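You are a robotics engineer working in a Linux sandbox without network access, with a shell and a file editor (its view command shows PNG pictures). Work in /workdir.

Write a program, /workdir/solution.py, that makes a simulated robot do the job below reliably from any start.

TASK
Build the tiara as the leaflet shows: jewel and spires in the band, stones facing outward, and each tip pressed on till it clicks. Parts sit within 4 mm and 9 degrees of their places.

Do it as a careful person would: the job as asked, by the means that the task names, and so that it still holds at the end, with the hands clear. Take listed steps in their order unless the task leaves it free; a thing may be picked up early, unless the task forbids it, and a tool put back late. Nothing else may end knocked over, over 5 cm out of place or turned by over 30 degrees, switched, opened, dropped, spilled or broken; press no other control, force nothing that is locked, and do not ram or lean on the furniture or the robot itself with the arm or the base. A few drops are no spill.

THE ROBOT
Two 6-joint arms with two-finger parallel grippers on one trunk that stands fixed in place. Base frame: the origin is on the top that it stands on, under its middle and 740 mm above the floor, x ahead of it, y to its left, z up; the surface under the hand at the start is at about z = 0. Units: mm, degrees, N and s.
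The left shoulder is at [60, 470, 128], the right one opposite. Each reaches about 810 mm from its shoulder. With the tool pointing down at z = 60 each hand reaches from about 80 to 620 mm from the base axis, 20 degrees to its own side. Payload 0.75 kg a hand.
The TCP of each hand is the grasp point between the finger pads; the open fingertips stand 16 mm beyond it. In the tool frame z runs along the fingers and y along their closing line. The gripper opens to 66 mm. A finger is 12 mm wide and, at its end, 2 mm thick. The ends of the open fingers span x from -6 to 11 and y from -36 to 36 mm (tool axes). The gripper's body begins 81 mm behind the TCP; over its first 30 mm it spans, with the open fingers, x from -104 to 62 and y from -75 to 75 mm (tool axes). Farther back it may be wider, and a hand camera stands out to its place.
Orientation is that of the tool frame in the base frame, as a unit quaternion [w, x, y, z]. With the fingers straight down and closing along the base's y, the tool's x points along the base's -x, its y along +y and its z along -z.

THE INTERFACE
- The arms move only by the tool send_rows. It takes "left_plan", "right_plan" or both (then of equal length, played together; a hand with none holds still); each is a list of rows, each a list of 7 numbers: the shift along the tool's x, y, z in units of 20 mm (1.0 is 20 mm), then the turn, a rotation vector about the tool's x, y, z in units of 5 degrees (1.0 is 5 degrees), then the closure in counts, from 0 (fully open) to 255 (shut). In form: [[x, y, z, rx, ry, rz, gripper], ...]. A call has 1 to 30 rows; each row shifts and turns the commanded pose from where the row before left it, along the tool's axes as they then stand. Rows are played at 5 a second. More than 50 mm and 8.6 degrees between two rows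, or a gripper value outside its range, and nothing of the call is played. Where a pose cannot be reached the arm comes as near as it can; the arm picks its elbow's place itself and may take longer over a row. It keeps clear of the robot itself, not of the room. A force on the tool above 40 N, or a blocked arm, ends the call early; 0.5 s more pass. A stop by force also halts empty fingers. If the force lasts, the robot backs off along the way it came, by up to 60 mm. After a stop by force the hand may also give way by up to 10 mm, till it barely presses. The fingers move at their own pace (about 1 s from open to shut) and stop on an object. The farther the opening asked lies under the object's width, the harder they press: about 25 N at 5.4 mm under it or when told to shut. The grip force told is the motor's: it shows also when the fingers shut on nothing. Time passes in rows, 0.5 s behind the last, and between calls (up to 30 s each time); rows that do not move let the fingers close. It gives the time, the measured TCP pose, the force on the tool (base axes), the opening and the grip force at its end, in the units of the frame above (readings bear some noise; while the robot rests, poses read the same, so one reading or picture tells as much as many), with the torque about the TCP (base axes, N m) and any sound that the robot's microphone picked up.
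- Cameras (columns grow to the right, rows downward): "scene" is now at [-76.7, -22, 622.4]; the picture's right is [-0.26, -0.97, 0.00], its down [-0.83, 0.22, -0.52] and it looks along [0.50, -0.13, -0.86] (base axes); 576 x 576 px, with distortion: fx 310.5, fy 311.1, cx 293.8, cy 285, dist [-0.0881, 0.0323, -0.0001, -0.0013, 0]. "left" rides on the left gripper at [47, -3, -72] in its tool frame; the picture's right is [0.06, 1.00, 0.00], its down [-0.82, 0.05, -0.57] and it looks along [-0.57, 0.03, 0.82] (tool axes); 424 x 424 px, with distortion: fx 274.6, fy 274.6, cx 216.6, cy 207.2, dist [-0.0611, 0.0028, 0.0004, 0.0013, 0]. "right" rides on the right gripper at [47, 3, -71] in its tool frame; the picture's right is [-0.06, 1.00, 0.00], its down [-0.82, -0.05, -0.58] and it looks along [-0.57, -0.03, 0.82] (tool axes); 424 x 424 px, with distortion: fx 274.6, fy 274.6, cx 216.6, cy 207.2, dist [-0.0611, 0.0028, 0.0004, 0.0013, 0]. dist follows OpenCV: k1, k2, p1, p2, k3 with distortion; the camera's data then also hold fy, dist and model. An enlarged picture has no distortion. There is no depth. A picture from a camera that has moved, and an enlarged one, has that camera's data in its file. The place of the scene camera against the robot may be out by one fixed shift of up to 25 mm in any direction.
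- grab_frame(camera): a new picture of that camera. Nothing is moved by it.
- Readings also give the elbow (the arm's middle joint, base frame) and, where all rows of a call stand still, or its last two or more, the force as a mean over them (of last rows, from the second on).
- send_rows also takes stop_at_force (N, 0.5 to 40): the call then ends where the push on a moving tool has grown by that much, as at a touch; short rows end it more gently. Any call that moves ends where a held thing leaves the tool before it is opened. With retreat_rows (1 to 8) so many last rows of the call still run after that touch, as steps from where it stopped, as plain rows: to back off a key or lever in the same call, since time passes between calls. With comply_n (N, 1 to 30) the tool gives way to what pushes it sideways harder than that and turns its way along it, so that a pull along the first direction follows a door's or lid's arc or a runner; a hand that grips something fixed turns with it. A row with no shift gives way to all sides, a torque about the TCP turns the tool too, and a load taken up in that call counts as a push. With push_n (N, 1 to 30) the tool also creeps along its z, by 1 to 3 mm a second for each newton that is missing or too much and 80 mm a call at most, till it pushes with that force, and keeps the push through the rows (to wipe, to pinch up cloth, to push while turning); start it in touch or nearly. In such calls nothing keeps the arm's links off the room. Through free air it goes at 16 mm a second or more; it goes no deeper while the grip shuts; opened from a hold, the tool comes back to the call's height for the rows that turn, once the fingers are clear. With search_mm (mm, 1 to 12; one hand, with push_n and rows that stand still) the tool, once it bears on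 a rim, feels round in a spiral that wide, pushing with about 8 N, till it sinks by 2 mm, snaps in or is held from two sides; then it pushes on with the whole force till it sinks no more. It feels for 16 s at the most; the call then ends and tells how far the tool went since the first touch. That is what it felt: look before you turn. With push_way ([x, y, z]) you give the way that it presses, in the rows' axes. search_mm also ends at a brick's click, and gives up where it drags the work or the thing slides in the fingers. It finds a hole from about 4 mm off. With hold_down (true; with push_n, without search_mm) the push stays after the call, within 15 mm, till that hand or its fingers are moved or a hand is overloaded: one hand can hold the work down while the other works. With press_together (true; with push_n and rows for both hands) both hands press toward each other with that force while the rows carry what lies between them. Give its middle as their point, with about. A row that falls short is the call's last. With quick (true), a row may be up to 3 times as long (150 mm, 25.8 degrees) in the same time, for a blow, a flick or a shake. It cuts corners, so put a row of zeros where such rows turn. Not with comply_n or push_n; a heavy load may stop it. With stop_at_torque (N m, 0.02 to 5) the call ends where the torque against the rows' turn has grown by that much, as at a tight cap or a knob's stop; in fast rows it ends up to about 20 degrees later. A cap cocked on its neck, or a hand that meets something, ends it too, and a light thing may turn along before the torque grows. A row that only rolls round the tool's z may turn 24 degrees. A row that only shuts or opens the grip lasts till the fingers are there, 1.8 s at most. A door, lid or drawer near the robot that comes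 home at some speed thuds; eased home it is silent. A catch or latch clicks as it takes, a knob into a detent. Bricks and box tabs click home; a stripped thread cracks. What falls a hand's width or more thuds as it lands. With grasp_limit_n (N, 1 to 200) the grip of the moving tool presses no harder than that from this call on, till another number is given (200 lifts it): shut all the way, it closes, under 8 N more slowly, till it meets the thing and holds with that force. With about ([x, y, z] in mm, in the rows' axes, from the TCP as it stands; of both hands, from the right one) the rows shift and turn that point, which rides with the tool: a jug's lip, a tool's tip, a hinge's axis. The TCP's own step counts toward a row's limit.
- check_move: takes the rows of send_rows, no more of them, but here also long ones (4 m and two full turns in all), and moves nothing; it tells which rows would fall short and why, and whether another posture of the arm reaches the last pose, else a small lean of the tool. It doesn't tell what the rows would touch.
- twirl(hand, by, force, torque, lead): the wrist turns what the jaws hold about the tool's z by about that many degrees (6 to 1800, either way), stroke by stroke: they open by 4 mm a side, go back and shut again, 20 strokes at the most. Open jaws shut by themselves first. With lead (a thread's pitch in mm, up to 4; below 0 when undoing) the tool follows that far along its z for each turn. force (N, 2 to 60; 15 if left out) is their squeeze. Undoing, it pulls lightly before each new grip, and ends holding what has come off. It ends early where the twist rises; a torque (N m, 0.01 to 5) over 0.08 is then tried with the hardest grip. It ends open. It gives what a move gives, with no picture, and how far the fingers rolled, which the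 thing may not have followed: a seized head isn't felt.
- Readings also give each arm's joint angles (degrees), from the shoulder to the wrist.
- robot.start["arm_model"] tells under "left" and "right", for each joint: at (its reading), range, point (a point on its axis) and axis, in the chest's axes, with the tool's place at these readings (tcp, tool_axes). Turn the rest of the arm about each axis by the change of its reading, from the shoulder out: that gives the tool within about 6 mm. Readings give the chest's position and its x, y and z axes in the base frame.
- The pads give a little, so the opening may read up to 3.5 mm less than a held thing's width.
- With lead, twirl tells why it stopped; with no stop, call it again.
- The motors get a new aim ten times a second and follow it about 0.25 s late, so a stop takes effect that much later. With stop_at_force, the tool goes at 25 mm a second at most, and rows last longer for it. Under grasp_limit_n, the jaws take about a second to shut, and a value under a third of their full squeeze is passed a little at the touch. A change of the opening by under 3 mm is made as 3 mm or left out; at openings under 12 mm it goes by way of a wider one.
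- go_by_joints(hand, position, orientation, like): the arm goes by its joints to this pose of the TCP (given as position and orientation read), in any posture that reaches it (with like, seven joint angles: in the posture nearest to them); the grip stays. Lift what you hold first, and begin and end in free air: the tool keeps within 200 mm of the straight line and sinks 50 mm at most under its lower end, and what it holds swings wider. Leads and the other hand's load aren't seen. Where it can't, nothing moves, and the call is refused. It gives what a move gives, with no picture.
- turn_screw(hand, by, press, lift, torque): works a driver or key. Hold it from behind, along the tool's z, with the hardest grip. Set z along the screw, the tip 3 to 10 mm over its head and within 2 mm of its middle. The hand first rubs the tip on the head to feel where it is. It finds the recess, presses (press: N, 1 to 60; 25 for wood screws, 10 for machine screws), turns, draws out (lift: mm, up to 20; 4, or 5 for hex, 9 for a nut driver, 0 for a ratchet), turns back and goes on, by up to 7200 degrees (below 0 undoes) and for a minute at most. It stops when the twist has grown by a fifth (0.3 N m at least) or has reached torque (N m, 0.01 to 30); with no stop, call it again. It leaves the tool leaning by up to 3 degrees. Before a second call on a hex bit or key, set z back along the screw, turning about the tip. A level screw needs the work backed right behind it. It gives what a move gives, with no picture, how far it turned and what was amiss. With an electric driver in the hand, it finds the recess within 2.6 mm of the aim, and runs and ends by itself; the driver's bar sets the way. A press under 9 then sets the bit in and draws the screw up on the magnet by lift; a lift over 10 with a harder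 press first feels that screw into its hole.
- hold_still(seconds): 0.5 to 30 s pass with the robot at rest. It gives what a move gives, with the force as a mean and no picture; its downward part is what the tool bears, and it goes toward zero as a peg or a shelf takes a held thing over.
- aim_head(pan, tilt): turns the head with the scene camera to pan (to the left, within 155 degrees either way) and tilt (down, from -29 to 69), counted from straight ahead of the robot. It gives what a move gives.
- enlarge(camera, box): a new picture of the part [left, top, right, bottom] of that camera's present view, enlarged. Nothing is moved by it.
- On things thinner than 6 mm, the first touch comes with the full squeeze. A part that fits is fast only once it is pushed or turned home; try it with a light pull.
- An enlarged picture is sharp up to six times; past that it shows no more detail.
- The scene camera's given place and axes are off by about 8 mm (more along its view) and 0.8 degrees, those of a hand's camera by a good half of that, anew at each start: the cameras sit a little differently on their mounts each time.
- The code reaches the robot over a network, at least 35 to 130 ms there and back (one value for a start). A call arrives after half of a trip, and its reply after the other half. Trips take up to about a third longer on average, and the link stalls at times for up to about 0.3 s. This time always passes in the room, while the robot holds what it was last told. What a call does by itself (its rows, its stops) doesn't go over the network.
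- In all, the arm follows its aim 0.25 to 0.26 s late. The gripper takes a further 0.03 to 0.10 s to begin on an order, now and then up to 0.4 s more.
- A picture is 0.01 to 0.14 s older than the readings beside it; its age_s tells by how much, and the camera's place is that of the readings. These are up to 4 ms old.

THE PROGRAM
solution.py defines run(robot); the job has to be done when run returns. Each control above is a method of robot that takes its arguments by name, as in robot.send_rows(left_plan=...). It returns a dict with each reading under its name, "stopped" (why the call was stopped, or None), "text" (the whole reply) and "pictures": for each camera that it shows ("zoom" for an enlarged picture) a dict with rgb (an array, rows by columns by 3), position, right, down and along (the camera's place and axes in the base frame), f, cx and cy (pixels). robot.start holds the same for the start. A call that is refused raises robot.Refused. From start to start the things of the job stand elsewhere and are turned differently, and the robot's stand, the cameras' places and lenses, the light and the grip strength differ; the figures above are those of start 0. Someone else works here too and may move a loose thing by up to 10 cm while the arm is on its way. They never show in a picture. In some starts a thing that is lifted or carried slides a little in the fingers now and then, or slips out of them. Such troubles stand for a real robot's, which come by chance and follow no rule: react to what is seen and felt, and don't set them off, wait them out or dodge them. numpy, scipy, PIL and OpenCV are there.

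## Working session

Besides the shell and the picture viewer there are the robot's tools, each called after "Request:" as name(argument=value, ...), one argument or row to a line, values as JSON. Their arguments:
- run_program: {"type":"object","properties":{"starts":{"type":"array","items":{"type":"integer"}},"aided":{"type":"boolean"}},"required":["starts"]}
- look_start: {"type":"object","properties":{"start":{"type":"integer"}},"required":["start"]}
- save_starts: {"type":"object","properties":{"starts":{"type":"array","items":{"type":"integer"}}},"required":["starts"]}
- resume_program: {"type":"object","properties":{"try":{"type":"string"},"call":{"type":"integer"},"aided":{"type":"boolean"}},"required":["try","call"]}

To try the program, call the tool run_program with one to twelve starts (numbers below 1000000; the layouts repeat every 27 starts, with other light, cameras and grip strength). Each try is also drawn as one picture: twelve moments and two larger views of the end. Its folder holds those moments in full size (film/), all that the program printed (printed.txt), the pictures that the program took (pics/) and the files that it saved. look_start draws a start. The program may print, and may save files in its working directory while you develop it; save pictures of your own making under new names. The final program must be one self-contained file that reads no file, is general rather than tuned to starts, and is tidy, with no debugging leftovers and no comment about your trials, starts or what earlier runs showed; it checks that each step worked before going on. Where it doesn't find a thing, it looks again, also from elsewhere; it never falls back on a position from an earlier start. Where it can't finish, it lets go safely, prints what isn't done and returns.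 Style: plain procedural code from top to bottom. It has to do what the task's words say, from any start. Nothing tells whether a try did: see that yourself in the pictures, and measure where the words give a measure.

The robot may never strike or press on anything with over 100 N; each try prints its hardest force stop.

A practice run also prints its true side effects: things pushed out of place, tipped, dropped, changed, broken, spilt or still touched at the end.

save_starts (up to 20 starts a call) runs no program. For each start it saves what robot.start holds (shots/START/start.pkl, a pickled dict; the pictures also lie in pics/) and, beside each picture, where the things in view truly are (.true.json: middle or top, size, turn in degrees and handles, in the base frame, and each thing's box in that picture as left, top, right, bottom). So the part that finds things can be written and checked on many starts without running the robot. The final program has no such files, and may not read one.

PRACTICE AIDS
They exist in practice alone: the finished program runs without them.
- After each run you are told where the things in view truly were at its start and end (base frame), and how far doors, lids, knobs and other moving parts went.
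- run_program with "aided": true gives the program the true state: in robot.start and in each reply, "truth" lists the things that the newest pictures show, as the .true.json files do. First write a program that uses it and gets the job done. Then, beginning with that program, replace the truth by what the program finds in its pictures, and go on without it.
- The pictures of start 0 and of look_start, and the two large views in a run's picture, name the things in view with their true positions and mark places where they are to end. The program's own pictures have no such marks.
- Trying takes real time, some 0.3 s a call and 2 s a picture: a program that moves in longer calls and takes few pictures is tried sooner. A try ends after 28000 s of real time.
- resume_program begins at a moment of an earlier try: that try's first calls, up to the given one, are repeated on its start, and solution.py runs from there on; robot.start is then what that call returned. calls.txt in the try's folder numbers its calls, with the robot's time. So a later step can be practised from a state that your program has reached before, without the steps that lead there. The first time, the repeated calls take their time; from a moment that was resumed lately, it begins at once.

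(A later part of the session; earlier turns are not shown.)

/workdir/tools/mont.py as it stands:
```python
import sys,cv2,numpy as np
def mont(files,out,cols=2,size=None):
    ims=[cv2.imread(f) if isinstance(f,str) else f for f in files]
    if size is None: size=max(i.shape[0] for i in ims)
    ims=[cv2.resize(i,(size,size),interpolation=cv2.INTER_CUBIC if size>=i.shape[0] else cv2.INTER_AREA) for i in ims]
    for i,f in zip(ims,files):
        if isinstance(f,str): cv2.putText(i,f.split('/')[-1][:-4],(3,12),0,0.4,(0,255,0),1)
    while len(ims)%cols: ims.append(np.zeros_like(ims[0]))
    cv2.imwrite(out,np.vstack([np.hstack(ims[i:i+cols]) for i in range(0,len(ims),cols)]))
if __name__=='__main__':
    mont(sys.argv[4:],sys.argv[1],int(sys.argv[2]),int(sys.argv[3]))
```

```bash
cd /workdir && cat src/65_plan.py src/70_setup.py
```

```text
# ---------------------------------------------------------------- choosing grasps
# A grasp is the tool's pose in the part's frame, with the opening on the way in and a merit of its own.
# Ease tells how well a pose of the tool suits fine work: it runs up to EASY, and below zero it won't do.

EASY = 5.0
BAND_ROOM = 112.0
PAD = np.array([3.55, 0, 12.7])
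SPINS = [pose(turn=Z * angle) for angle in range(0, 360, 15)]


def grasp_at(point, azimuth, lean, opening, merit, touch=PAD):
    return Record(tool=tool_pose(point, azimuth, lean) @ pose(-touch), opening=opening, merit=merit)


def grasps_for(part):
    if part.name == 'band':
        return [grasp_at(carry(SOCKETS[k], Z * 5), 22 * k + side, lean, opening,
                         opening / 20 - abs(lean) / 30 - abs(abs(k) - 2) / 8, FINGER_END)
                for k in (-4, -3, -2, -1, 1, 2, 3, 4) for side in (90, -90) for lean in (0, 20, -20, 35, -35)
                for opening in (26, 17)]
    if part.name in TIPS:
        return [grasp_at(Z * HEAD, azimuth, sign * lean, opening, sign * 0.3 + opening / 6 - abs(lean - 20) / 60)
                for azimuth, sign in ((0, 1), (180, -1)) for opening in (24, 19)
                for lean in (0, 15, 25, 35, 45, 52, 60, 75, 90, 105, 120, 135, 150)]
    middle, opening = ((2.5, 0, 27), 22) if part.name == 'front jewel' else (Z * (HEIGHTS[part.name] - 16), 16)
    return [grasp_at(middle, side, lean, opening, -abs(lean - 20) / 25)
            for side in (90, -90) for lean in (-35, -20, 0, 15, 25, 35, 45, 55)]


def tight_grasps():
    """Grasps for a tip that is hemmed in: by the very ends of the fingers, off its middle, or by its two ends."""
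    across = [grasp_at((0, aside, HEAD + along), azimuth, sign * lean, 20, 0.6 * depth - abs(along) / 6 - abs(aside) / 4,
                       FINGER_END - Z * depth)
              for azimuth, sign in ((0, 1), (180, -1)) for lean in (0, 30, 60, 75, 90, 105, 120, 150)
              for depth in (0.3, 1.6) for aside in (0, -2, 2) for along in (0, -4.5, 4.5)]
    ends = [Record(tool=pose(Z * (8.3 + aside), X * side) @ pose(Z * depth - FINGER_END),
                   opening=opening, merit=0.6 * depth - 1.5 + opening / 20)
            for side in (90, -90) for depth in (1.2, 2.8) for opening in (28, 22) for aside in (0, -1, 1)]
    return across + ends


def alike_poses(part, at):
    """The poses in which the part looks as it does in this one."""
    if part.name not in TIPS:
        return [at]
    level = frame(at[:3, 3], Z + X / 100, at[:3, 2]) if abs(at[2, 2]) < 0.98 else frame(at[:3, 3], X, at[:3, 2])
    return [level @ spin for spin in SPINS]


def reach_ease(arm, target):
    """The ease of the joints at this pose of the tool and a little above it."""
    if target[2, 2] > -0.45 or abs(target[2, 1]) > 0.52:
        return -1.0
    ease = EASY - 6 * max(abs(target[2, 1]) - 0.05, 0) - 5 * max(target[2, 2] + 0.9, 0)
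    for rise in (0, 30):
        q = nominal_joints(arm, shifted(target, Z * rise))
        if q is None:
            return -1.0
        ease = min(ease, (joint_room(arm, q) - 2) / 3, (q[2] - 22) / 10, (q[4] - 12) / 7)
    return ease


def best_pose(cell, arm, places, grasp, cloud, least):
    """Of these poses of the part, the one where the grasp is easiest, as (ease, pose), if that is over least."""
    best = (least, None)
    for ease, k in sorted(((reach_ease(arm, at @ grasp.tool), k) for k, at in enumerate(places)), reverse=True):
        if ease <= best[0] + 0.2 * (best[1] is not None):
            break
        q = joints_for(arm, places[k] @ grasp.tool)
        if q is not None:
            body = limbs(arm, q, grasp.opening)
            ease = min(ease, 2 * clearance(cell, body[:2], cloud, 2) + 1.5)
            if ease > best[0]:
                ease = min(ease, (clearance(cell, body[2:], cloud, 16) - 4) / 2)
            if ease > best[0]:
                best = (ease, places[k])
    return best


def plan_move(cell, part, goals, least=0.3, grasps=None):
    """The best way for an arm to take the part to one of the goals, or None."""
    best = None
    starts = alike_poses(part, part.pose)
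    goals = [at for goal in goals for at in alike_poses(part, goal)]
    cloud = cloud_of(others_than(cell, part))
    for arm in cell.arms[::-1]:
        for grasp in sorted(grasps or grasps_for(part), key=lambda grasp: -grasp.merit):
            need = max(least, best.worth - grasp.merit + 0.05) if best else least
            if need >= EASY:
                break
            at_start, start = best_pose(cell, arm, starts, grasp, cloud, need)
            at_goal, goal = (0, None) if start is None else best_pose(cell, arm, goals, grasp, cloud, need)
            if goal is not None:
                ease = min(at_start, at_goal)
                best = Record(part=part, arm=arm, grasp=grasp, start=start, goal=goal, ease=ease,
                              worth=ease + grasp.merit)
    return best


def loose(cell, name):
    return [part for part in cell.parts if part.name == name and part.socket is None]


def built_in(cell, name, socket):
    return next((part for part in cell.parts if part.name == name and part.socket == socket), None)


def seat_in(cell, socket):
    return cell.band.pose @ SOCKETS[socket] @ pose(Z * SEAT)


def seat_on(spire):
    return spire.pose @ pose(Z * (HEIGHTS[spire.name] - PIN))


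def worth(plan):
    return plan.worth if plan else -9.0


def plan_insertion(cell, name, socket):
    """Plans for the part that suits this socket best, with an eye to its twin and the opposite socket."""
    parts = loose(cell, name)
    plans = [plan_move(cell, part, [seat_in(cell, socket)]) for part in parts]
    if len(parts) == 2 and all(plans):
        twins = [worth(plan_move(cell, part, [seat_in(cell, -socket)])) for part in parts[::-1]]
        return plans[np.argmax(np.minimum([plan.worth for plan in plans], twins))]
    return max(plans, key=worth, default=None)


def ease_of_building(cell, at):
    """How easily the jewel and the spires that are still loose could be put in, with the band at this pose."""
    copies = {id(part): Record(**vars(part)) for part in cell.parts
              if part.name not in TIPS or part.host is not None}
    for part in copies.values():
        part.host = copies.get(id(part.host), part.host)
    trial = Record(**vars(cell) | {'parts': list(copies.values()), 'band': copies[id(cell.band)]})
    put(trial, trial.band, at)
    eases = [EASY]
    for name, socket in INSERTIONS:
        if not built_in(trial, name, socket):
            plan = plan_insertion(trial, name, socket)
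            eases.append(plan.ease if plan else -1)
            if plan:
                plan.part.pose, plan.part.socket = plan.goal, socket
    return min(eases) + np.mean(eases) / 2


def free_spots(cell, tip):
    """A few level places in easy reach where a tip can be put down with room around it."""
    handy = cell.right.links[0][:3, 3] * [1, 1, 0] + 300 * heading(27)
    spots = table_spots(cell, handy, 340, 10)
    level = np.ptp([ground(cell, spots + 16 * heading(azimuth)) for azimuth in range(0, 360, 45)], axis=0) == 0
    spots = spots[level & (np.linalg.norm(spots - cell.site[:3, 3], axis=1) > BAND_ROOM + 15)]
    room = cKDTree(cloud_of(others_than(cell, tip))[:, :2]).query(spots[:, :2])[0]
    merits = np.minimum(room, 32) - 0.08 * np.linalg.norm(spots - handy, axis=1)
    chosen = []
    for spot in spots[np.argsort(-merits)]:
        if len(chosen) < 3 and all(np.linalg.norm(spot - other) > 30 for other in chosen):
            chosen.append(spot)
    return chosen


def plan_laying_out(cell, tip):
    """Plans to put a tip down where it is easy to take, if possible so that it can go on a spire from there."""
    spots = free_spots(cell, tip)
    tilt = np.arccos(np.clip(tip.pose[2, 2], -1, 1)) / RAD
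    if tilt < 45:
        handy = anyhow = [at_rest(cell, tip.name, spot, 0, 0).pose for spot in spots]
    else:
        cloud, slanted = cloud_of(others_than(cell, tip)), grasp_at(Z * HEAD, 0, 45, 24, 0)
        lying = [at_rest(cell, tip.name, spot, 90, azimuth).pose for spot in spots for azimuth in range(0, 360, 30)]
        handy = [at for at in lying if best_pose(cell, cell.right, alike_poses(tip, at), slanted, cloud, 2.5)[0] > 2.5]
        anyhow = [at_rest(cell, tip.name, spots[0], tilt, azimuth).pose for azimuth in range(0, 360, 60)]
    return (plan_move(cell, tip, handy, 1.5) or plan_move(cell, tip, handy[:4] + anyhow, 1.5)
            or plan_move(cell, tip, handy[:2] + anyhow, 0.05, grasps_for(tip) + tight_grasps()))


# ---------------------------------------------------------------- getting ready

# Views of the mats for each arm: mat, point on it, the tool's azimuth and lean.
SURVEY = {
    'right': [(BAND_MAT, (-40, -90), 180, 0), (BAND_MAT, (-60, 80), 150, -15), (TIP_MAT, (-70, 20), 90, -10),
              (BAND_MAT, (0, -90), -20, -20), (BAND_MAT, (-70, -60), -60, 10), (SPIRE_MAT, (-20, -70), -90, 25),
              (BAND_MAT, (-60, 20), -120, 20)],
    'left': [(SPIRE_MAT, (-40, -70), 180, 0), (SPIRE_MAT, (-60, -20), -150, -15), (SPIRE_MAT, (-70, 60), -90, -10),
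             (SPIRE_MAT, (0, 0), 20, -20), (SPIRE_MAT, (-70, -60), 60, 10), (BAND_MAT, (-20, 60), 90, 25),
             (SPIRE_MAT, (-60, 40), 120, 20)]}
TRAY = ('tallest spire', 'front jewel', 'short spire', 'shortest spire', 'shortest spire', 'medium spire',
        'medium spire', 'short spire', 'tall spire', 'tall spire')


def calibrate_fingers(cell, arm):
    """Updates the filter with where the arm's camera sees its open fingers. Tells whether it saw them well."""
    tool = tool_of(arm)
    corners = np.vstack(FINGER_SECTIONS[:2]) + Y * arm.opening / 2
    fingers = thing('fingers', tool, shape([corners, corners * [1, -1, 1]]))
    views = [look(cell, arm, carry(tool, (0, side * (arm.opening / 2 + 3), 8)), 36) for side in (1, -1)]
    for view in views:
        view.limbs = []
    if fit(views, fingers, [], freedom(tool, (1, 1, 1), (0.2, 0.2, 0.3)), 0.02) < 0.5:
        return False
    miss = carry(inverse(tool) @ fingers.pose, FINGER_END) - FINGER_END
    seen = carry(inverse(arm.mount), FINGER_END)
    rates = np.zeros((3, len(cell.state)))
    rates[:, ERRORS_AT[arm.name]][:, -6:] = -arm.mount[:3, :3] @ np.hstack([np.eye(3), np.cross(np.eye(3), seen).T * RAD])
    gain = cell.covariance @ rates.T @ np.linalg.inv(rates @ cell.covariance @ rates.T + np.eye(3) * 0.12 ** 2)
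    cell.covariance = cell.covariance - gain @ rates @ cell.covariance
    use_state(cell, cell.state + gain @ miss)
    return True


def survey(cell, arm):
    """Calibrates an arm and its camera from several views of the mats."""
    good, fingers_seen = 0, False
    for mat, (x, y), azimuth, lean in SURVEY[arm.name]:
        for aside in (0, -40, 40, -80, 80):
            target = facing(arm, carry(cell.mats[mat], (x, y + aside, 0)), azimuth, lean, 270)
            target[2, 3], target[0, 3] = max(target[2, 3], 160), min(target[0, 3], 330)
            if feasible(cell, arm, target, obstacles(cell, arm), margin=20) is not None:
                travel(cell, arm, target)
                good += calibrate(cell, look(cell, arm))
                fingers_seen = fingers_seen or good >= 4 and calibrate_fingers(cell, arm)
                break
    park(cell, arm)
    if good < 3 or not (fingers_seen or calibrate_fingers(cell, arm)):
        raise Trouble('the %s arm could not be calibrated' % arm.name)


def get_ready(cell):
    """Clears the scene camera's view, finds the mats and the room, and calibrates all three cameras."""
    for arm, y in ((cell.left, 400), (cell.right, -410)):
        tool = tool_of(arm)
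        poses = (shifted(tool, Z * max(0, 220 - tool[2, 3])), tool_pose((310, y, 240), 180))
        follow(cell, arm, [joints_for(arm, each) for each in poses], 32, FULL_OPENING, free=False)
        align_aim(cell, arm)
    if not find_mats(cell):
        raise Trouble('the three mats were not found')
    for mat in range(3):
        calibrate(cell, look(cell, None, cell.mats[mat][:3, 3], 330))
    if not find_room(cell):
        raise Trouble('the leaflet was not found')
    cell.fixtures = [thing('holder', np.eye(4)) for _ in HOLDERS] + [thing('peg', np.eye(4)) for _ in PEGS]
    cell.parts = [thing(name, pose(Z * HOLDER_SEAT)) for name in TRAY]
    for part, holder in zip(cell.parts, cell.fixtures):
        part.host = holder
    lay_out_mats(cell)
    for arm in cell.arms:
        survey(cell, arm)
        lay_out_mats(cell)
        find_room(cell)
```

```bash
cd /workdir && cat src/80_work.py src/90_main.py src/dbg.py
```

```text
# ---------------------------------------------------------------- taking and putting down

def raised(at, height):
    return shifted(at, Z * height)


def holding(arm):
    return arm.grip == 255 and arm.opening > 1.2


def come_over(cell, planner):
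    """Brings a hand over the part that the planner chooses, and checks the plan from there. Gives the plan."""
    for _ in range(4):
        plan = planner()
        if plan is None:
            return None
        arm, part, grasp = plan.arm, plan.part, plan.grasp
        note('PLAN', part.name, arm.name, 'ease %.1f' % plan.ease, 'opening', grasp.opening, 'lean', [int(np.arccos(-(t @ grasp.tool)[2, 2]) / RAD) for t in (plan.start, plan.goal)], plan.start[:3, 3], plan.goal[:3, 3])  #DBG
        park(cell, other_arm(cell, arm))
        travel(cell, arm, raised(plan.start @ grasp.tool, 30), grasp.opening + 8)
        if not find_again(cell, part, carry(plan.start @ grasp.tool, PAD)):
            raise Trouble('the %s is not where it was' % part.name)
        start = min(alike_poses(part, part.pose), key=lambda at: np.abs(gap_between(at, plan.start)[3:]).max())
        cloud = cloud_of(others_than(cell, part))
        if np.abs(gap_between(start, plan.start)).max() < 14 and \
                best_pose(cell, arm, [start], grasp, cloud, min(plan.ease / 2, 1))[1] is not None:
            part.pose = plan.start = start
            return plan
    raise Trouble('the %s is hard to make out' % part.name)


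def take(cell, plan):
    """Grips the part from above and lifts it."""
    arm, part = plan.arm, plan.part
    target = plan.start @ plan.grasp.tool
    set_grip(cell, arm, plan.grasp.opening)
    glide(cell, arm, raised(target, 13))
    home_in(cell, arm, raised(target, 13), PAD, 0.9, 3)
    glide(cell, arm, target, 3, free=False)
    for _ in range(2):
        miss = carry(tool_of(arm), PAD) - carry(target, PAD)
        if np.linalg.norm(miss) > 1.1:
            glide(cell, arm, target, 3, free=False)
    miss = carry(tool_of(arm), PAD) - carry(target, PAD)
    state('at grasp', cell, arm, target)  #DBG
    if np.linalg.norm(miss) > 3.5:
        raise Trouble('the fingers did not get round the %s' % part.name)
    set_grip(cell, arm, 0)
    if not holding(arm):
        raise Trouble('the fingers missed the %s' % part.name)
    arm.load, arm.hold, arm.taken = part, inverse(target) @ part.pose, Record(host=part.host, pose=part.pose)
    arm.hold[[0, 2], 3] = (inverse(tool_of(arm)) @ part.pose)[[0, 2], 3]
    part.host = None
    state('shut', cell, arm, target)  #DBG
    glide(cell, arm, raised(tool_of(arm), 24), 4, free=False)
    follow_load(cell, arm)


def follow_load(cell, arm):
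    """Notes where the load has got to."""
    if not holding(arm):
        raise Trouble('the %s slipped out of the fingers' % arm.load.name)
    put(cell, arm.load, tool_of(arm) @ arm.hold)


def release(cell, arm, opening):
    """Opens the fingers and takes them straight up, off the part."""
    part = arm.load
    follow_load(cell, arm)
    set_grip(cell, arm, opening)
    arm.load = None
    top = carry(part.pose, part.shape.points)[:, 2].max()
    glide(cell, arm, raised(tool_of(arm), top + 12 - carry(tool_of(arm), PAD)[2]), free=False)


def put_down(cell, arm, goal):
    """Sets the load down on the table or on a mat."""
    part = arm.load
    travel(cell, arm, raised(goal, 22) @ inverse(arm.hold))
    follow_load(cell, arm)
    glide(cell, arm, raised(goal, 6) @ inverse(arm.hold))
    glide(cell, arm, raised(goal, -0.5) @ inverse(arm.hold), 2, free=False)
    state('put down', cell, arm, goal @ inverse(arm.hold))  #DBG
    release(cell, arm, arm.opening + 9)
    put(cell, part, goal)


def lay_out(cell, tip):
    """Takes a tip to a handy place."""
    DBG.tag = 'lay out'  #DBG
    plan = come_over(cell, lambda: plan_laying_out(cell, tip))
    if plan is None:
        raise Trouble('a %s lies where it cannot be gripped' % tip.name)
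    take(cell, plan)
    put_down(cell, plan.arm, plan.goal)


# ---------------------------------------------------------------- joining

def line_up(cell, arm, host, place, entry):
    """Holds the load just over its place on the host, going by pictures of both. Gives the tool's pose at that place.

    The place is given in the host's frame; entry is how far above it the load first meets the host.
    """
    part = arm.load
    upright = host.name in SPIRES
    for turn in range(4):
        goal = host.pose @ place @ inverse(arm.hold)
        if turn == 0:
            travel(cell, arm, raised(goal, entry + 16))
            glide(cell, arm, raised(goal, entry + 7))
        follow_load(cell, arm)
        views = look_from_all(cell, carry(host.pose @ place, Z * (entry + 3)), 64)
        doubt = 1.0 if turn == 0 else 0.4
        spread = freedom(host.pose, (1, 1, 0.4), (1.2, 1.2, 1), Z * 7) if upright else \
            freedom(host.pose, (1.2, 1.2, 0.2), (0.05, 0.05, 0.6))
        if not refit(cell, views, host, spread * doubt, 0.3, 0.3):
            raise Trouble('the %s is not where it was' % host.name)
        for view in views:
            view.pose = view.pose @ pose((*-view.slip, 0))
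        tool = tool_of(arm)
        spread = freedom(tool, (1, 0.4, 1), (1.5, 4 if upright else 2, 1.5), carry(tool, PAD) - part.pose[:3, 3])
        if not (refit(cell, views, part, spread * doubt, 0.04, 0.38) or refit(cell, views, part, spread * 3, 0.04, 0.3)):
            raise Trouble('the %s is not held as it was' % part.name)
        arm.hold = inverse(tool) @ part.pose
        before, goal = goal, host.pose @ place @ inverse(arm.hold)
        change = np.linalg.norm(carry(goal, arm.hold[:3, 3]) - carry(before, arm.hold[:3, 3])) + \
            np.linalg.norm(gap_between(before, goal)) / 4
        note('line up', turn, 'change %.2f' % change, gap_between(before, goal))  #DBG
        height = entry + (2 if change < 3 else 7)
        glide(cell, arm, raised(goal, height))
        if change < 3:
            home_in(cell, arm, raised(goal, height), arm.hold[:3, 3], 0.45)
            if change < 1:
                break
    return goal


def short_of(arm, goal):
    """Where the foot of the load is, against where it would be with the tool at the goal."""
    return carry(tool_of(arm), arm.hold[:3, 3]) - carry(goal, arm.hold[:3, 3])


def insert(cell, arm, host, place, entry):
    """Slides the tab of the load into a slot of the host and lets go."""
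    part = arm.load
    for _ in range(4):
        goal = line_up(cell, arm, host, place, entry)
        glide(cell, arm, raised(goal, entry - 6), 2, free=False)
        state('entered', cell, arm, goal)  #DBG
        if short_of(arm, goal)[2] < entry - 2:
            for push in (0, 5, 10):
                glide(cell, arm, raised(goal, -1.2), 2, free=False, push=push)
                state('down %d' % push, cell, arm, goal)  #DBG
                if short_of(arm, goal)[2] < 1.3:
                    release(cell, arm, arm.opening + 9)
                    part.pose, part.host = host.pose @ place, host
                    return
        glide(cell, arm, raised(goal, entry + 10), 3, free=False)
    raise Trouble('the %s does not go into its slot' % part.name)


def press(cell, arm, goal):
    """Presses down toward the goal, ever harder, till the tip clicks. Tells whether it did."""
    cell.sounds, aside = '', np.zeros(3)
    for height, push in [(2.5, 0)] + [(0, push) for push in (0, 5, 10, 14, 18, 22, 26, 30, 34, 38)]:
        glide(cell, arm, shifted(goal, aside + Z * height), 2, free=False, push=push)
        miss = short_of(arm, goal)
        note('press', height, push, miss, 'F', arm.force, 'w', arm.opening)  #DBG
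        if 'snap' in cell.sounds or 'click' in cell.sounds:
            return True
        if np.hypot(*miss[:2]) > 4 or miss[2] < -2 or push >= 14 and miss[2] > PIN - 0.5:
            break
        aside[:2] = np.clip(aside[:2] - 0.5 * miss[:2], -2.5, 2.5)
    return False


def press_on(cell, arm, spire, place):
    """Presses the tip in the hand onto the spire's pin and lets go. Tells whether it clicked."""
    tip = arm.load
    for _ in range(4):
        goal = line_up(cell, arm, spire, place, PIN)
        clicked = press(cell, arm, goal)
        depth = min(short_of(arm, goal)[2], PIN)
        on_pin = clicked or depth < PIN - 1.5 and np.hypot(*short_of(arm, goal)[:2]) < 3
        glide(cell, arm, raised(goal, depth + (0 if on_pin else 10)), 3, free=False)
        if on_pin:
            release(cell, arm, arm.opening + 8)
            tip.pose, tip.host = spire.pose @ place, spire
            return clicked
    raise Trouble('the %s does not go onto its pin' % tip.name)


def sits_well(cell, part):
    """Whether the pictures show the part at the pose noted for it."""
    before = part.pose
    views = look_from_all(cell, carry(before, part.shape.middle), max(HEIGHTS[part.name] + 20, 64))
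    seen = refit(cell, views, part, freedom(before, (1, 1, 1.2), (1.5, 1.5, 1.5), before[:3, 2] * 7), 0.3, 0.3)
    gap = gap_between(before, part.pose)
    note('SITS', seen, gap)  #DBG
    return seen and np.linalg.norm(gap[:3]) < 3.5 and np.linalg.norm(gap[3:]) < 7


def build_in(cell, name, socket):
    """Puts a jewel or a spire of this kind into this socket of the band."""
    plan = come_over(cell, lambda: plan_insertion(cell, name, socket))
    if plan is None:
        raise Trouble('no %s is within reach' % name)
    take(cell, plan)
    insert(cell, plan.arm, cell.band, SOCKETS[socket] @ pose(Z * SEAT), SOCKET_TOP - SEAT)
    if not sits_well(cell, plan.part):
        raise Trouble('the %s does not sit in its socket' % name)
    plan.part.socket = socket


def crown(cell, name, socket):
    """Presses a tip of this kind onto the spire in this socket."""
    spire = built_in(cell, SPIRES[abs(socket)], socket)
    for _ in range(3):
        tips = [tip for tip in loose_tips(cell) if tip.name == name]
        if not tips:
            raise Trouble('no %s was found' % name)
        tip = max(tips, key=lambda tip: worth(plan_move(cell, tip, [seat_on(spire)])))
        DBG.tag = '%s %s' % (name, socket)  #DBG
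        plan = come_over(cell, lambda: plan_move(cell, tip, [seat_on(spire)], 2.0 if not tip.laid_out else 0.3))
        if plan:
            take(cell, plan)
            clicked = press_on(cell, plan.arm, spire, inverse(spire.pose) @ plan.goal)
            if not sits_well(cell, tip):
                tip.host = None
                raise Trouble('the %s does not sit on its spire' % name)
            if not clicked:
                raise Trouble('the %s did not click' % name)
            tip.socket = socket
            return
        lay_out(cell, tip)
        tip.laid_out = True
    raise Trouble('no way was found to put a %s on' % name)
# ---------------------------------------------------------------- the job

def overview(cell):
    return [look(cell, None, np.array([x, y, 5.0]), 230) for x in (150, 300, 450) for y in (-500, -335, -170, -5, 160)]


def take_stock(cell):
    """Looks at the whole table with the arms out of the way, and notes where everything is."""
    DBG.tag = 'stock'  #DBG
    for arm in cell.arms:
        park(cell, arm)
    cell.covariance[:9, :9] += np.diag([3.0, 3.0, 1.0] * 3) ** 2
    for mat in cell.mats:
        calibrate(cell, look(cell, None, mat[:3, 3], 330))
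    lay_out_mats(cell)
    views = overview(cell)
    if not find_band(cell, views):
        raise Trouble('the band was not found')
    find_tips(cell, views)


def choose_site(cell):
    """The pose of the band, flat on its mat, at which the tiara is easiest to build."""
    mat = cell.mats[BAND_MAT]
    sites = [pose(carry(mat, (x, y, 0.1)), Z * azimuth)
             for x, y in ((-18, 12), (8, 12), (-18, -12)) for azimuth in range(165, 256, 15)]
    return max(sites, key=lambda site: ease_of_building(cell, site))


def set_up_band(cell):
    """Clears the band's mat of tips, and turns the band so that both arms can work on it."""
    cell.site = choose_site(cell)
    note('SITE', cell.site[:3, 3], azimuth_of(cell.site[:3, 0]), ease_of_building(cell, cell.site))  #DBG
    for tip in loose_tips(cell):
        if np.linalg.norm(head_of(tip) - cell.site[:3, 3]) < BAND_ROOM:
            lay_out(cell, tip)
    DBG.tag = 'band'  #DBG
    plan = come_over(cell, lambda: plan_move(cell, cell.band, [cell.site]))
    if plan is None:
        raise Trouble('the band cannot be moved to its mat')
    take(cell, plan)
    put_down(cell, plan.arm, plan.goal)
    park(cell, plan.arm)
    if not refit(cell, look_from_all(cell, cell.site[:3, 3], 230), cell.band,
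                 freedom(cell.site, (2, 2, 0.2), (0.1, 0.1, 2)), 0.3, 0.3):
        raise Trouble('the band is not where it was put')


def let_go(cell):
    for arm in cell.arms:
        if arm.load and holding(arm):
            if arm.taken.host:
                insert(cell, arm, arm.taken.host, pose(Z * HOLDER_SEAT), HOLDER_TOP - HOLDER_SEAT)
            else:
                put_down(cell, arm, arm.taken.pose)
        arm.load = None


def run(robot):
    cell = Record(robot=robot, parts=[], sounds='', site=None)
    cell.left, cell.right = cell.arms = [make_arm(robot, 'left'), make_arm(robot, 'right')]
    start_filter(cell)
    try:
        get_ready(cell)
        cell.band = thing('band', pose(-500 * Z))
        cell.parts.append(cell.band)
        for attempt in range(5):
            try:
                let_go(cell)
                take_stock(cell)
                if cell.site is None or np.abs(gap_between(cell.site, cell.band.pose)).max() > 15:
                    set_up_band(cell)
                for name, socket in INSERTIONS:
                    DBG.tag = '%s %s' % (name, socket)  #DBG
                    if not built_in(cell, name, socket):
                        build_in(cell, name, socket)
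                for name, socket in PRESSINGS:
                    if not built_in(cell, name, socket):
                        crown(cell, name, socket)
                break
            except Trouble as trouble:
                note('TROUBLE', trouble)  #DBG
                look_from_all(cell, carry(tool_of(cell.last), PAD), 90)  #DBG
                print(trouble)
        for arm in cell.arms:
            park(cell, arm)
        print('missing', [step for step in INSERTIONS + PRESSINGS if not built_in(cell, *step)])
    finally:
        dump(cell)
import pickle, time
np.set_printoptions(precision=2, suppress=True, linewidth=200)
DBG = Record(moves=[], views=[], lines=[], tag='', calls=0, t0=time.time(), keep=True)
def note(*a):
    DBG.lines.append('[%d v%d] ' % (DBG.calls, len(DBG.views)) + ' '.join(str(x) for x in a))
def log_move(cell, arm, reply):
    DBG.calls += 1; cell.last = arm
    DBG.moves.append(dict(call=DBG.calls, tag=DBG.tag, arm=arm.name, aim=arm.aim.copy(), q=arm.q.copy(), bias=arm.bias.copy(), tool=tool_of(arm), force=arm.force, opening=arm.opening, time=reply['time'], grip_force=reply[arm.name + '_grip_force'], extra={k: v for k, v in reply.items() if k != 'text' and not k.startswith(('left', 'right', 'chest', 'head ', 'pictures', 'time'))}))
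    if reply['stopped']: note('STOP', reply['stopped'])
    for line in reply['text'].split('\n'):
        if not line.startswith(('left', 'right', 'chest', 'head ', 'time')): note('TEXT', line)
def log_view(cell, view):
    DBG.calls += 1
    view.index = len(DBG.views)
    DBG.views.append(dict(call=DBG.calls, tag=DBG.tag, arm=view.arm and view.arm.name, f=view.f, centre=view.centre, q=view.q, pose=view.pose.copy(), opening=view.arm and view.arm.opening, arms=[(a.q.copy(), a.opening) for a in cell.arms], mount=view.arm and view.arm.mount.copy()))
    DBG.views[-1]['png'] = cv2.imencode('.jpg', view.rgb.astype(np.uint8)[:, :, ::-1], [cv2.IMWRITE_JPEG_QUALITY, 98, cv2.IMWRITE_JPEG_SAMPLING_FACTOR, cv2.IMWRITE_JPEG_SAMPLING_FACTOR_444])[1]
def plain(x):
    if isinstance(x, Record): return {k: plain(v) for k, v in vars(x).items() if k not in ('robot', 'reply', 'shape', 'rgb', 'gradients', 'limbs', 'last', 'last_fit')} | {'__rec': 1}
    if isinstance(x, (list, tuple)): return [plain(v) for v in x]
    return x
def dump(cell):
    open('notes.txt', 'w').write('\n'.join(DBG.lines) + '\nreal %.0f s\n' % (time.time() - DBG.t0))
    start = dict(cell.robot.start)
    pickle.dump(dict(moves=DBG.moves, views=DBG.views, fits=DBG.fits, cell=plain(cell), start=start), open('log.pkl', 'wb'))
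DBG.fits = []
def log_fit(views, thing, indices, fitness, start, slack):
    DBG.last_fit = dict(views=[v.index for v in views], poses=[v.pose.copy() for v in views], name=getattr(thing, 'name', ''), pose=thing.pose.copy(), start=start, points=[carry(thing.pose, thing.shape.points[i]).astype(np.float32) for i in indices], fitness=fitness.astype(np.float16), slack=slack, doubt=np.sqrt(np.diag(thing.doubt)))
    if DBG.last_fit['name'] in TIPS and __import__('sys')._getframe(2).f_code.co_name == 'fit_resting_tip':
        thing.last_fit = DBG.last_fit; return
    DBG.fits.append(DBG.last_fit)
    if DBG.keep: note('fit', len(DBG.fits) - 1, DBG.last_fit['name'], 'views', DBG.last_fit['views'], 'n', [len(i) for i in indices], 'score %.2f' % fitness.mean(), 'moved', gap_between(start, thing.pose), 'slack %.2f' % np.abs(slack).max())
def state(tag, cell, arm, target):
    note(tag, 'err', gap_between(target, tool_of(arm)), 'F', arm.force, 'w', arm.opening, cell.reply[arm.name + '_grip_force'], 'q', arm.q.round())
```

```bash
cd /workdir && cat tools/env.py tools/fits.py tools/ed.py build.sh; ls runs
```

```text
# loads the program's sources into one namespace for offline work
import sys, pickle, glob, json, os, time
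sys.path.insert(0,'/workdir/tools')
for _f in sorted(glob.glob('/workdir/src/[0-9]*.py'))+['/workdir/src/dbg.py']:
    exec(compile(open(_f).read(), _f, 'exec'))
from mont import mont
def unplain(x):
    if isinstance(x, dict) and x.get('__rec'): return Record(**{k: unplain(v) for k, v in x.items() if k != '__rec'})
    if isinstance(x, list): return [unplain(v) for v in x]
    return x
def load(d):
    L = pickle.load(open(d + '/log.pkl', 'rb'))
    cell = L['cell'] if isinstance(L['cell'], Record) else unplain(L['cell'])
    cell.left, cell.right = cell.arms
    cell.robot = Record(start=L['start'])
    views = []; W = {}
    for i, v in enumerate(L['views']):
        r = Record(**v); r.index = i; r.limbs = [l for a, (q, w) in zip(cell.arms, v.get('arms', ())) for l in limbs(a, q, w) if a.name != v['arm'] or l.name == 'finger']; r.arm = getattr(cell, v['arm']) if v['arm'] else None
        r.wood = wood_hue(np.asarray(L['start']['pictures'][v['arm'] or 'scene']['rgb']) + 6.0) if i < 1000 and (v['arm'] or 'scene') not in W else W[v['arm'] or 'scene']; W[v['arm'] or 'scene'] = r.wood
        views.append(r)
    cell.fits = L.get('fits')
    for p in getattr(cell, 'parts', []) + getattr(cell, 'fixtures', []): p.shape = SHAPES[p.name]
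    return cell, views, L['moves']
def pic(v):
    v.rgb = cv2.imdecode(v.png, 1)[:, :, ::-1].astype(np.float32); return v
def plane(v, T, xr, yr, g=0.05, grid=2):
    """picture laid on the xy plane of pose T, with a grid; x to the right, y up"""
    xs = np.arange(xr[0], xr[1], g); ys = np.arange(yr[1], yr[0], -g)
    x, y = np.meshgrid(xs, ys)
    px = project(v, carry(T, np.dstack([x, y, 0 * x]))).astype(np.float32)
    im = cv2.remap(pic(v).rgb, px, None, cv2.INTER_CUBIC).clip(0, 255).astype(np.uint8)[:, :, ::-1].copy()
    o = im.copy()
    for a in np.arange(np.ceil(xr[0] / grid) * grid, xr[1], grid):
        c = int(round((a - xr[0]) / g)); cv2.line(o, (c, 0), (c, 9999), (0, 255, 0), 1); cv2.putText(im, '%g' % a, (c + 2, 12), 0, 0.38, (0, 255, 255), 1); cv2.putText(o, '%g' % a, (c + 2, 12), 0, 0.38, (0, 255, 255), 1)
    for a in np.arange(np.ceil(yr[0] / grid) * grid, yr[1], grid):
        c = int(round((yr[1] - a) / g)); cv2.line(o, (0, c), (9999, c), (0, 255, 0), 1); cv2.putText(im, '%g' % a, (2, c - 2), 0, 0.38, (0, 255, 255), 1); cv2.putText(o, '%g' % a, (2, c - 2), 0, 0.38, (0, 255, 255), 1)
    return cv2.addWeighted(im, 0.7, o, 0.3, 0)
def side(ims, out='/workdir/v/s.png'):
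    h = max(i.shape[0] for i in ims)
    cv2.imwrite(out, np.hstack([np.vstack([i, np.zeros((h - len(i), i.shape[1], 3), np.uint8)]) for i in ims]))
def triangulate(vs, pxs):
    A = np.zeros((3, 3)); b = np.zeros(3)
    for v, p in zip(vs, pxs):
        r = rays(v, np.array(p, float)); M = np.eye(3) - np.outer(r, r); A += M; b += M @ v.pose[:3, 3]
    return np.linalg.solve(A, b)
def pic(v):
    if getattr(v,'rgb',None) is None: v.rgb = cv2.imdecode(v.png, 1)[:, :, ::-1].astype(np.float32); v.gradients = None
    return v
def draw(V, *fits, k=2, crop=False):
    """pictures of the fits' views with the model's points: green where borne out"""
    ims = {}
    for F in fits:
        n = 0
        for i, P, pts in zip(F['views'], F['poses'], F['points']):
            v = pic(V[i]); v = Record(**vars(v)); v.pose = P
            if i not in ims:
                ims[i] = cv2.resize(v.rgb[:, :, ::-1].astype(np.uint8), None, fx=k, fy=k, interpolation=cv2.INTER_CUBIC)
                cv2.putText(ims[i], '%d %s %.2f' % (i, F['name'], F['fitness'].mean()), (3, 14), 0, 0.5, (0, 255, 255), 1)
            for p, f in zip(project(v, pts), F['fitness'][n:]):
                cv2.circle(ims[i], tuple(int(c) for c in np.round(((p + 0.5) * k - 0.5) * 16)), 14, (0, 255, 0) if f > 0.4 else (0, 0, 255), -1, cv2.LINE_AA, 4)
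            n += len(pts)
    return list(ims.values())
def tune(score, params, steps, rounds=3, show=True):
    """coordinate search; params dict, steps dict"""
    best = score(params)
    for r in range(rounds):
        for k, s in steps.items():
            s = s * 0.5 ** r
            for sign in (1, -1):
                ok = False
                for _ in range(6):
                    p = dict(params); p[k] += sign * s; v = score(p)
                    if v <= best: break
                    best, params, ok = v, p, True
                if ok: break
        if show: print('%.3f' % best, {k: round(float(v), 2) for k, v in params.items()})
    score(params)
    return params
class Still:
    """a robot that only gives enlargements of its start pictures"""
    def __init__(s, n): s.start = pickle.load(open('/workdir/shots/%d/start.pkl' % n, 'rb')); s.n = n
    def enlarge(s, camera, box):
        p = s.start['pictures'][camera]; n = len(p['rgb']); k = n / (box[2] - box[0])
        K = np.array([[p['f'], 0, p['cx']], [0, p.get('fy', p['f']), p['cy']], [0, 0, 1]])
        K2 = np.array([[p['f'] * k, 0, (p['cx'] - box[0] + .5) * k - .5], [0, p['f'] * k, (p['cy'] - box[1] + .5) * k - .5], [0, 0, 1]])
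        return {'pictures': {'zoom': dict(p, rgb=cv2.undistort(np.array(p['rgb']), K, np.array(p['dist']), None, K2), f=K2[0, 0], cx=K2[0, 2], cy=K2[1, 2])}}
def truth(n): return json.load(open(glob.glob('/workdir/shots/%d/pics/*scene.true.json' % n)[0]))['things']
def still_cell(n):
    robot = Still(n); cell = Record(robot=robot)
    cell.left, cell.right = cell.arms = [make_arm(robot, 'left'), make_arm(robot, 'right')]
    start_filter(cell); return cell
# usage: fits.py RUN fit ids... [-vID view ids] -> v/s.png
exec(open('/workdir/tools/env.py').read())
ims=[]; size=400
for a in sys.argv[1:]:
    if a.startswith('runs'): cell,V,M=load(a)
    elif a[0]=='s': size=int(a[1:])
    elif a[0]=='v': im=pic(V[int(a[1:])]).rgb[:,:,::-1].astype(np.uint8).copy(); cv2.putText(im,a,(3,16),0,.6,(0,255,255),1); ims.append(im)
    else: ims+=draw(V,*[cell.fits[int(b)] for b in a.split('+')],k=1)
ims=[cv2.resize(i,(size,size),interpolation=cv2.INTER_AREA) for i in ims]; c=min(len(ims),1600//size)
ims+=[0*ims[0]]*(-len(ims)%c)
cv2.imwrite('/workdir/v/s.png',np.vstack([np.hstack(ims[i:i+c]) for i in range(0,len(ims),c)]))
def sub(f,a,b):
    f=f if '/' in f or f.endswith('.py') else __import__('glob').glob('/workdir/src/%s*.py'%f)[0]
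    s=open(f).read(); assert s.count(a)>=1,(f,a); open(f,'w').write(s.replace(a,b))
def func(f,name,text):
    """replaces a whole top-level function"""
    import re
    f=__import__('glob').glob('/workdir/src/%s*.py'%f)[0]; s=open(f).read()
    m=re.search(r'^def %s\(.*?(?=^\S|\Z)'%name,s,re.S|re.M); assert m,name
    open(f,'w').write(s[:m.start()]+(text.strip('\n')+'\n\n\n' if text.strip() else '')+s[m.end():])
#!/bin/bash
# usage: build.sh [experiment files]  -> solution.py with debugging
cd /workdir; cat src/[0-9]*.py src/dbg.py "$@" > solution.py; python -m py_compile solution.py
002_start1
004_start0
005_start0
006_start0
006_start10
006_start17
007_start17
007_start3
008_start17
009_start17
010_start17
011_start17
012_start17
013_start10
013_start17
013_start3
014_start17
015_start0
015_start10
015_start13
015_start2
015_start3
015_start8
016_start17
017_start0
017_start13
017_start17
```

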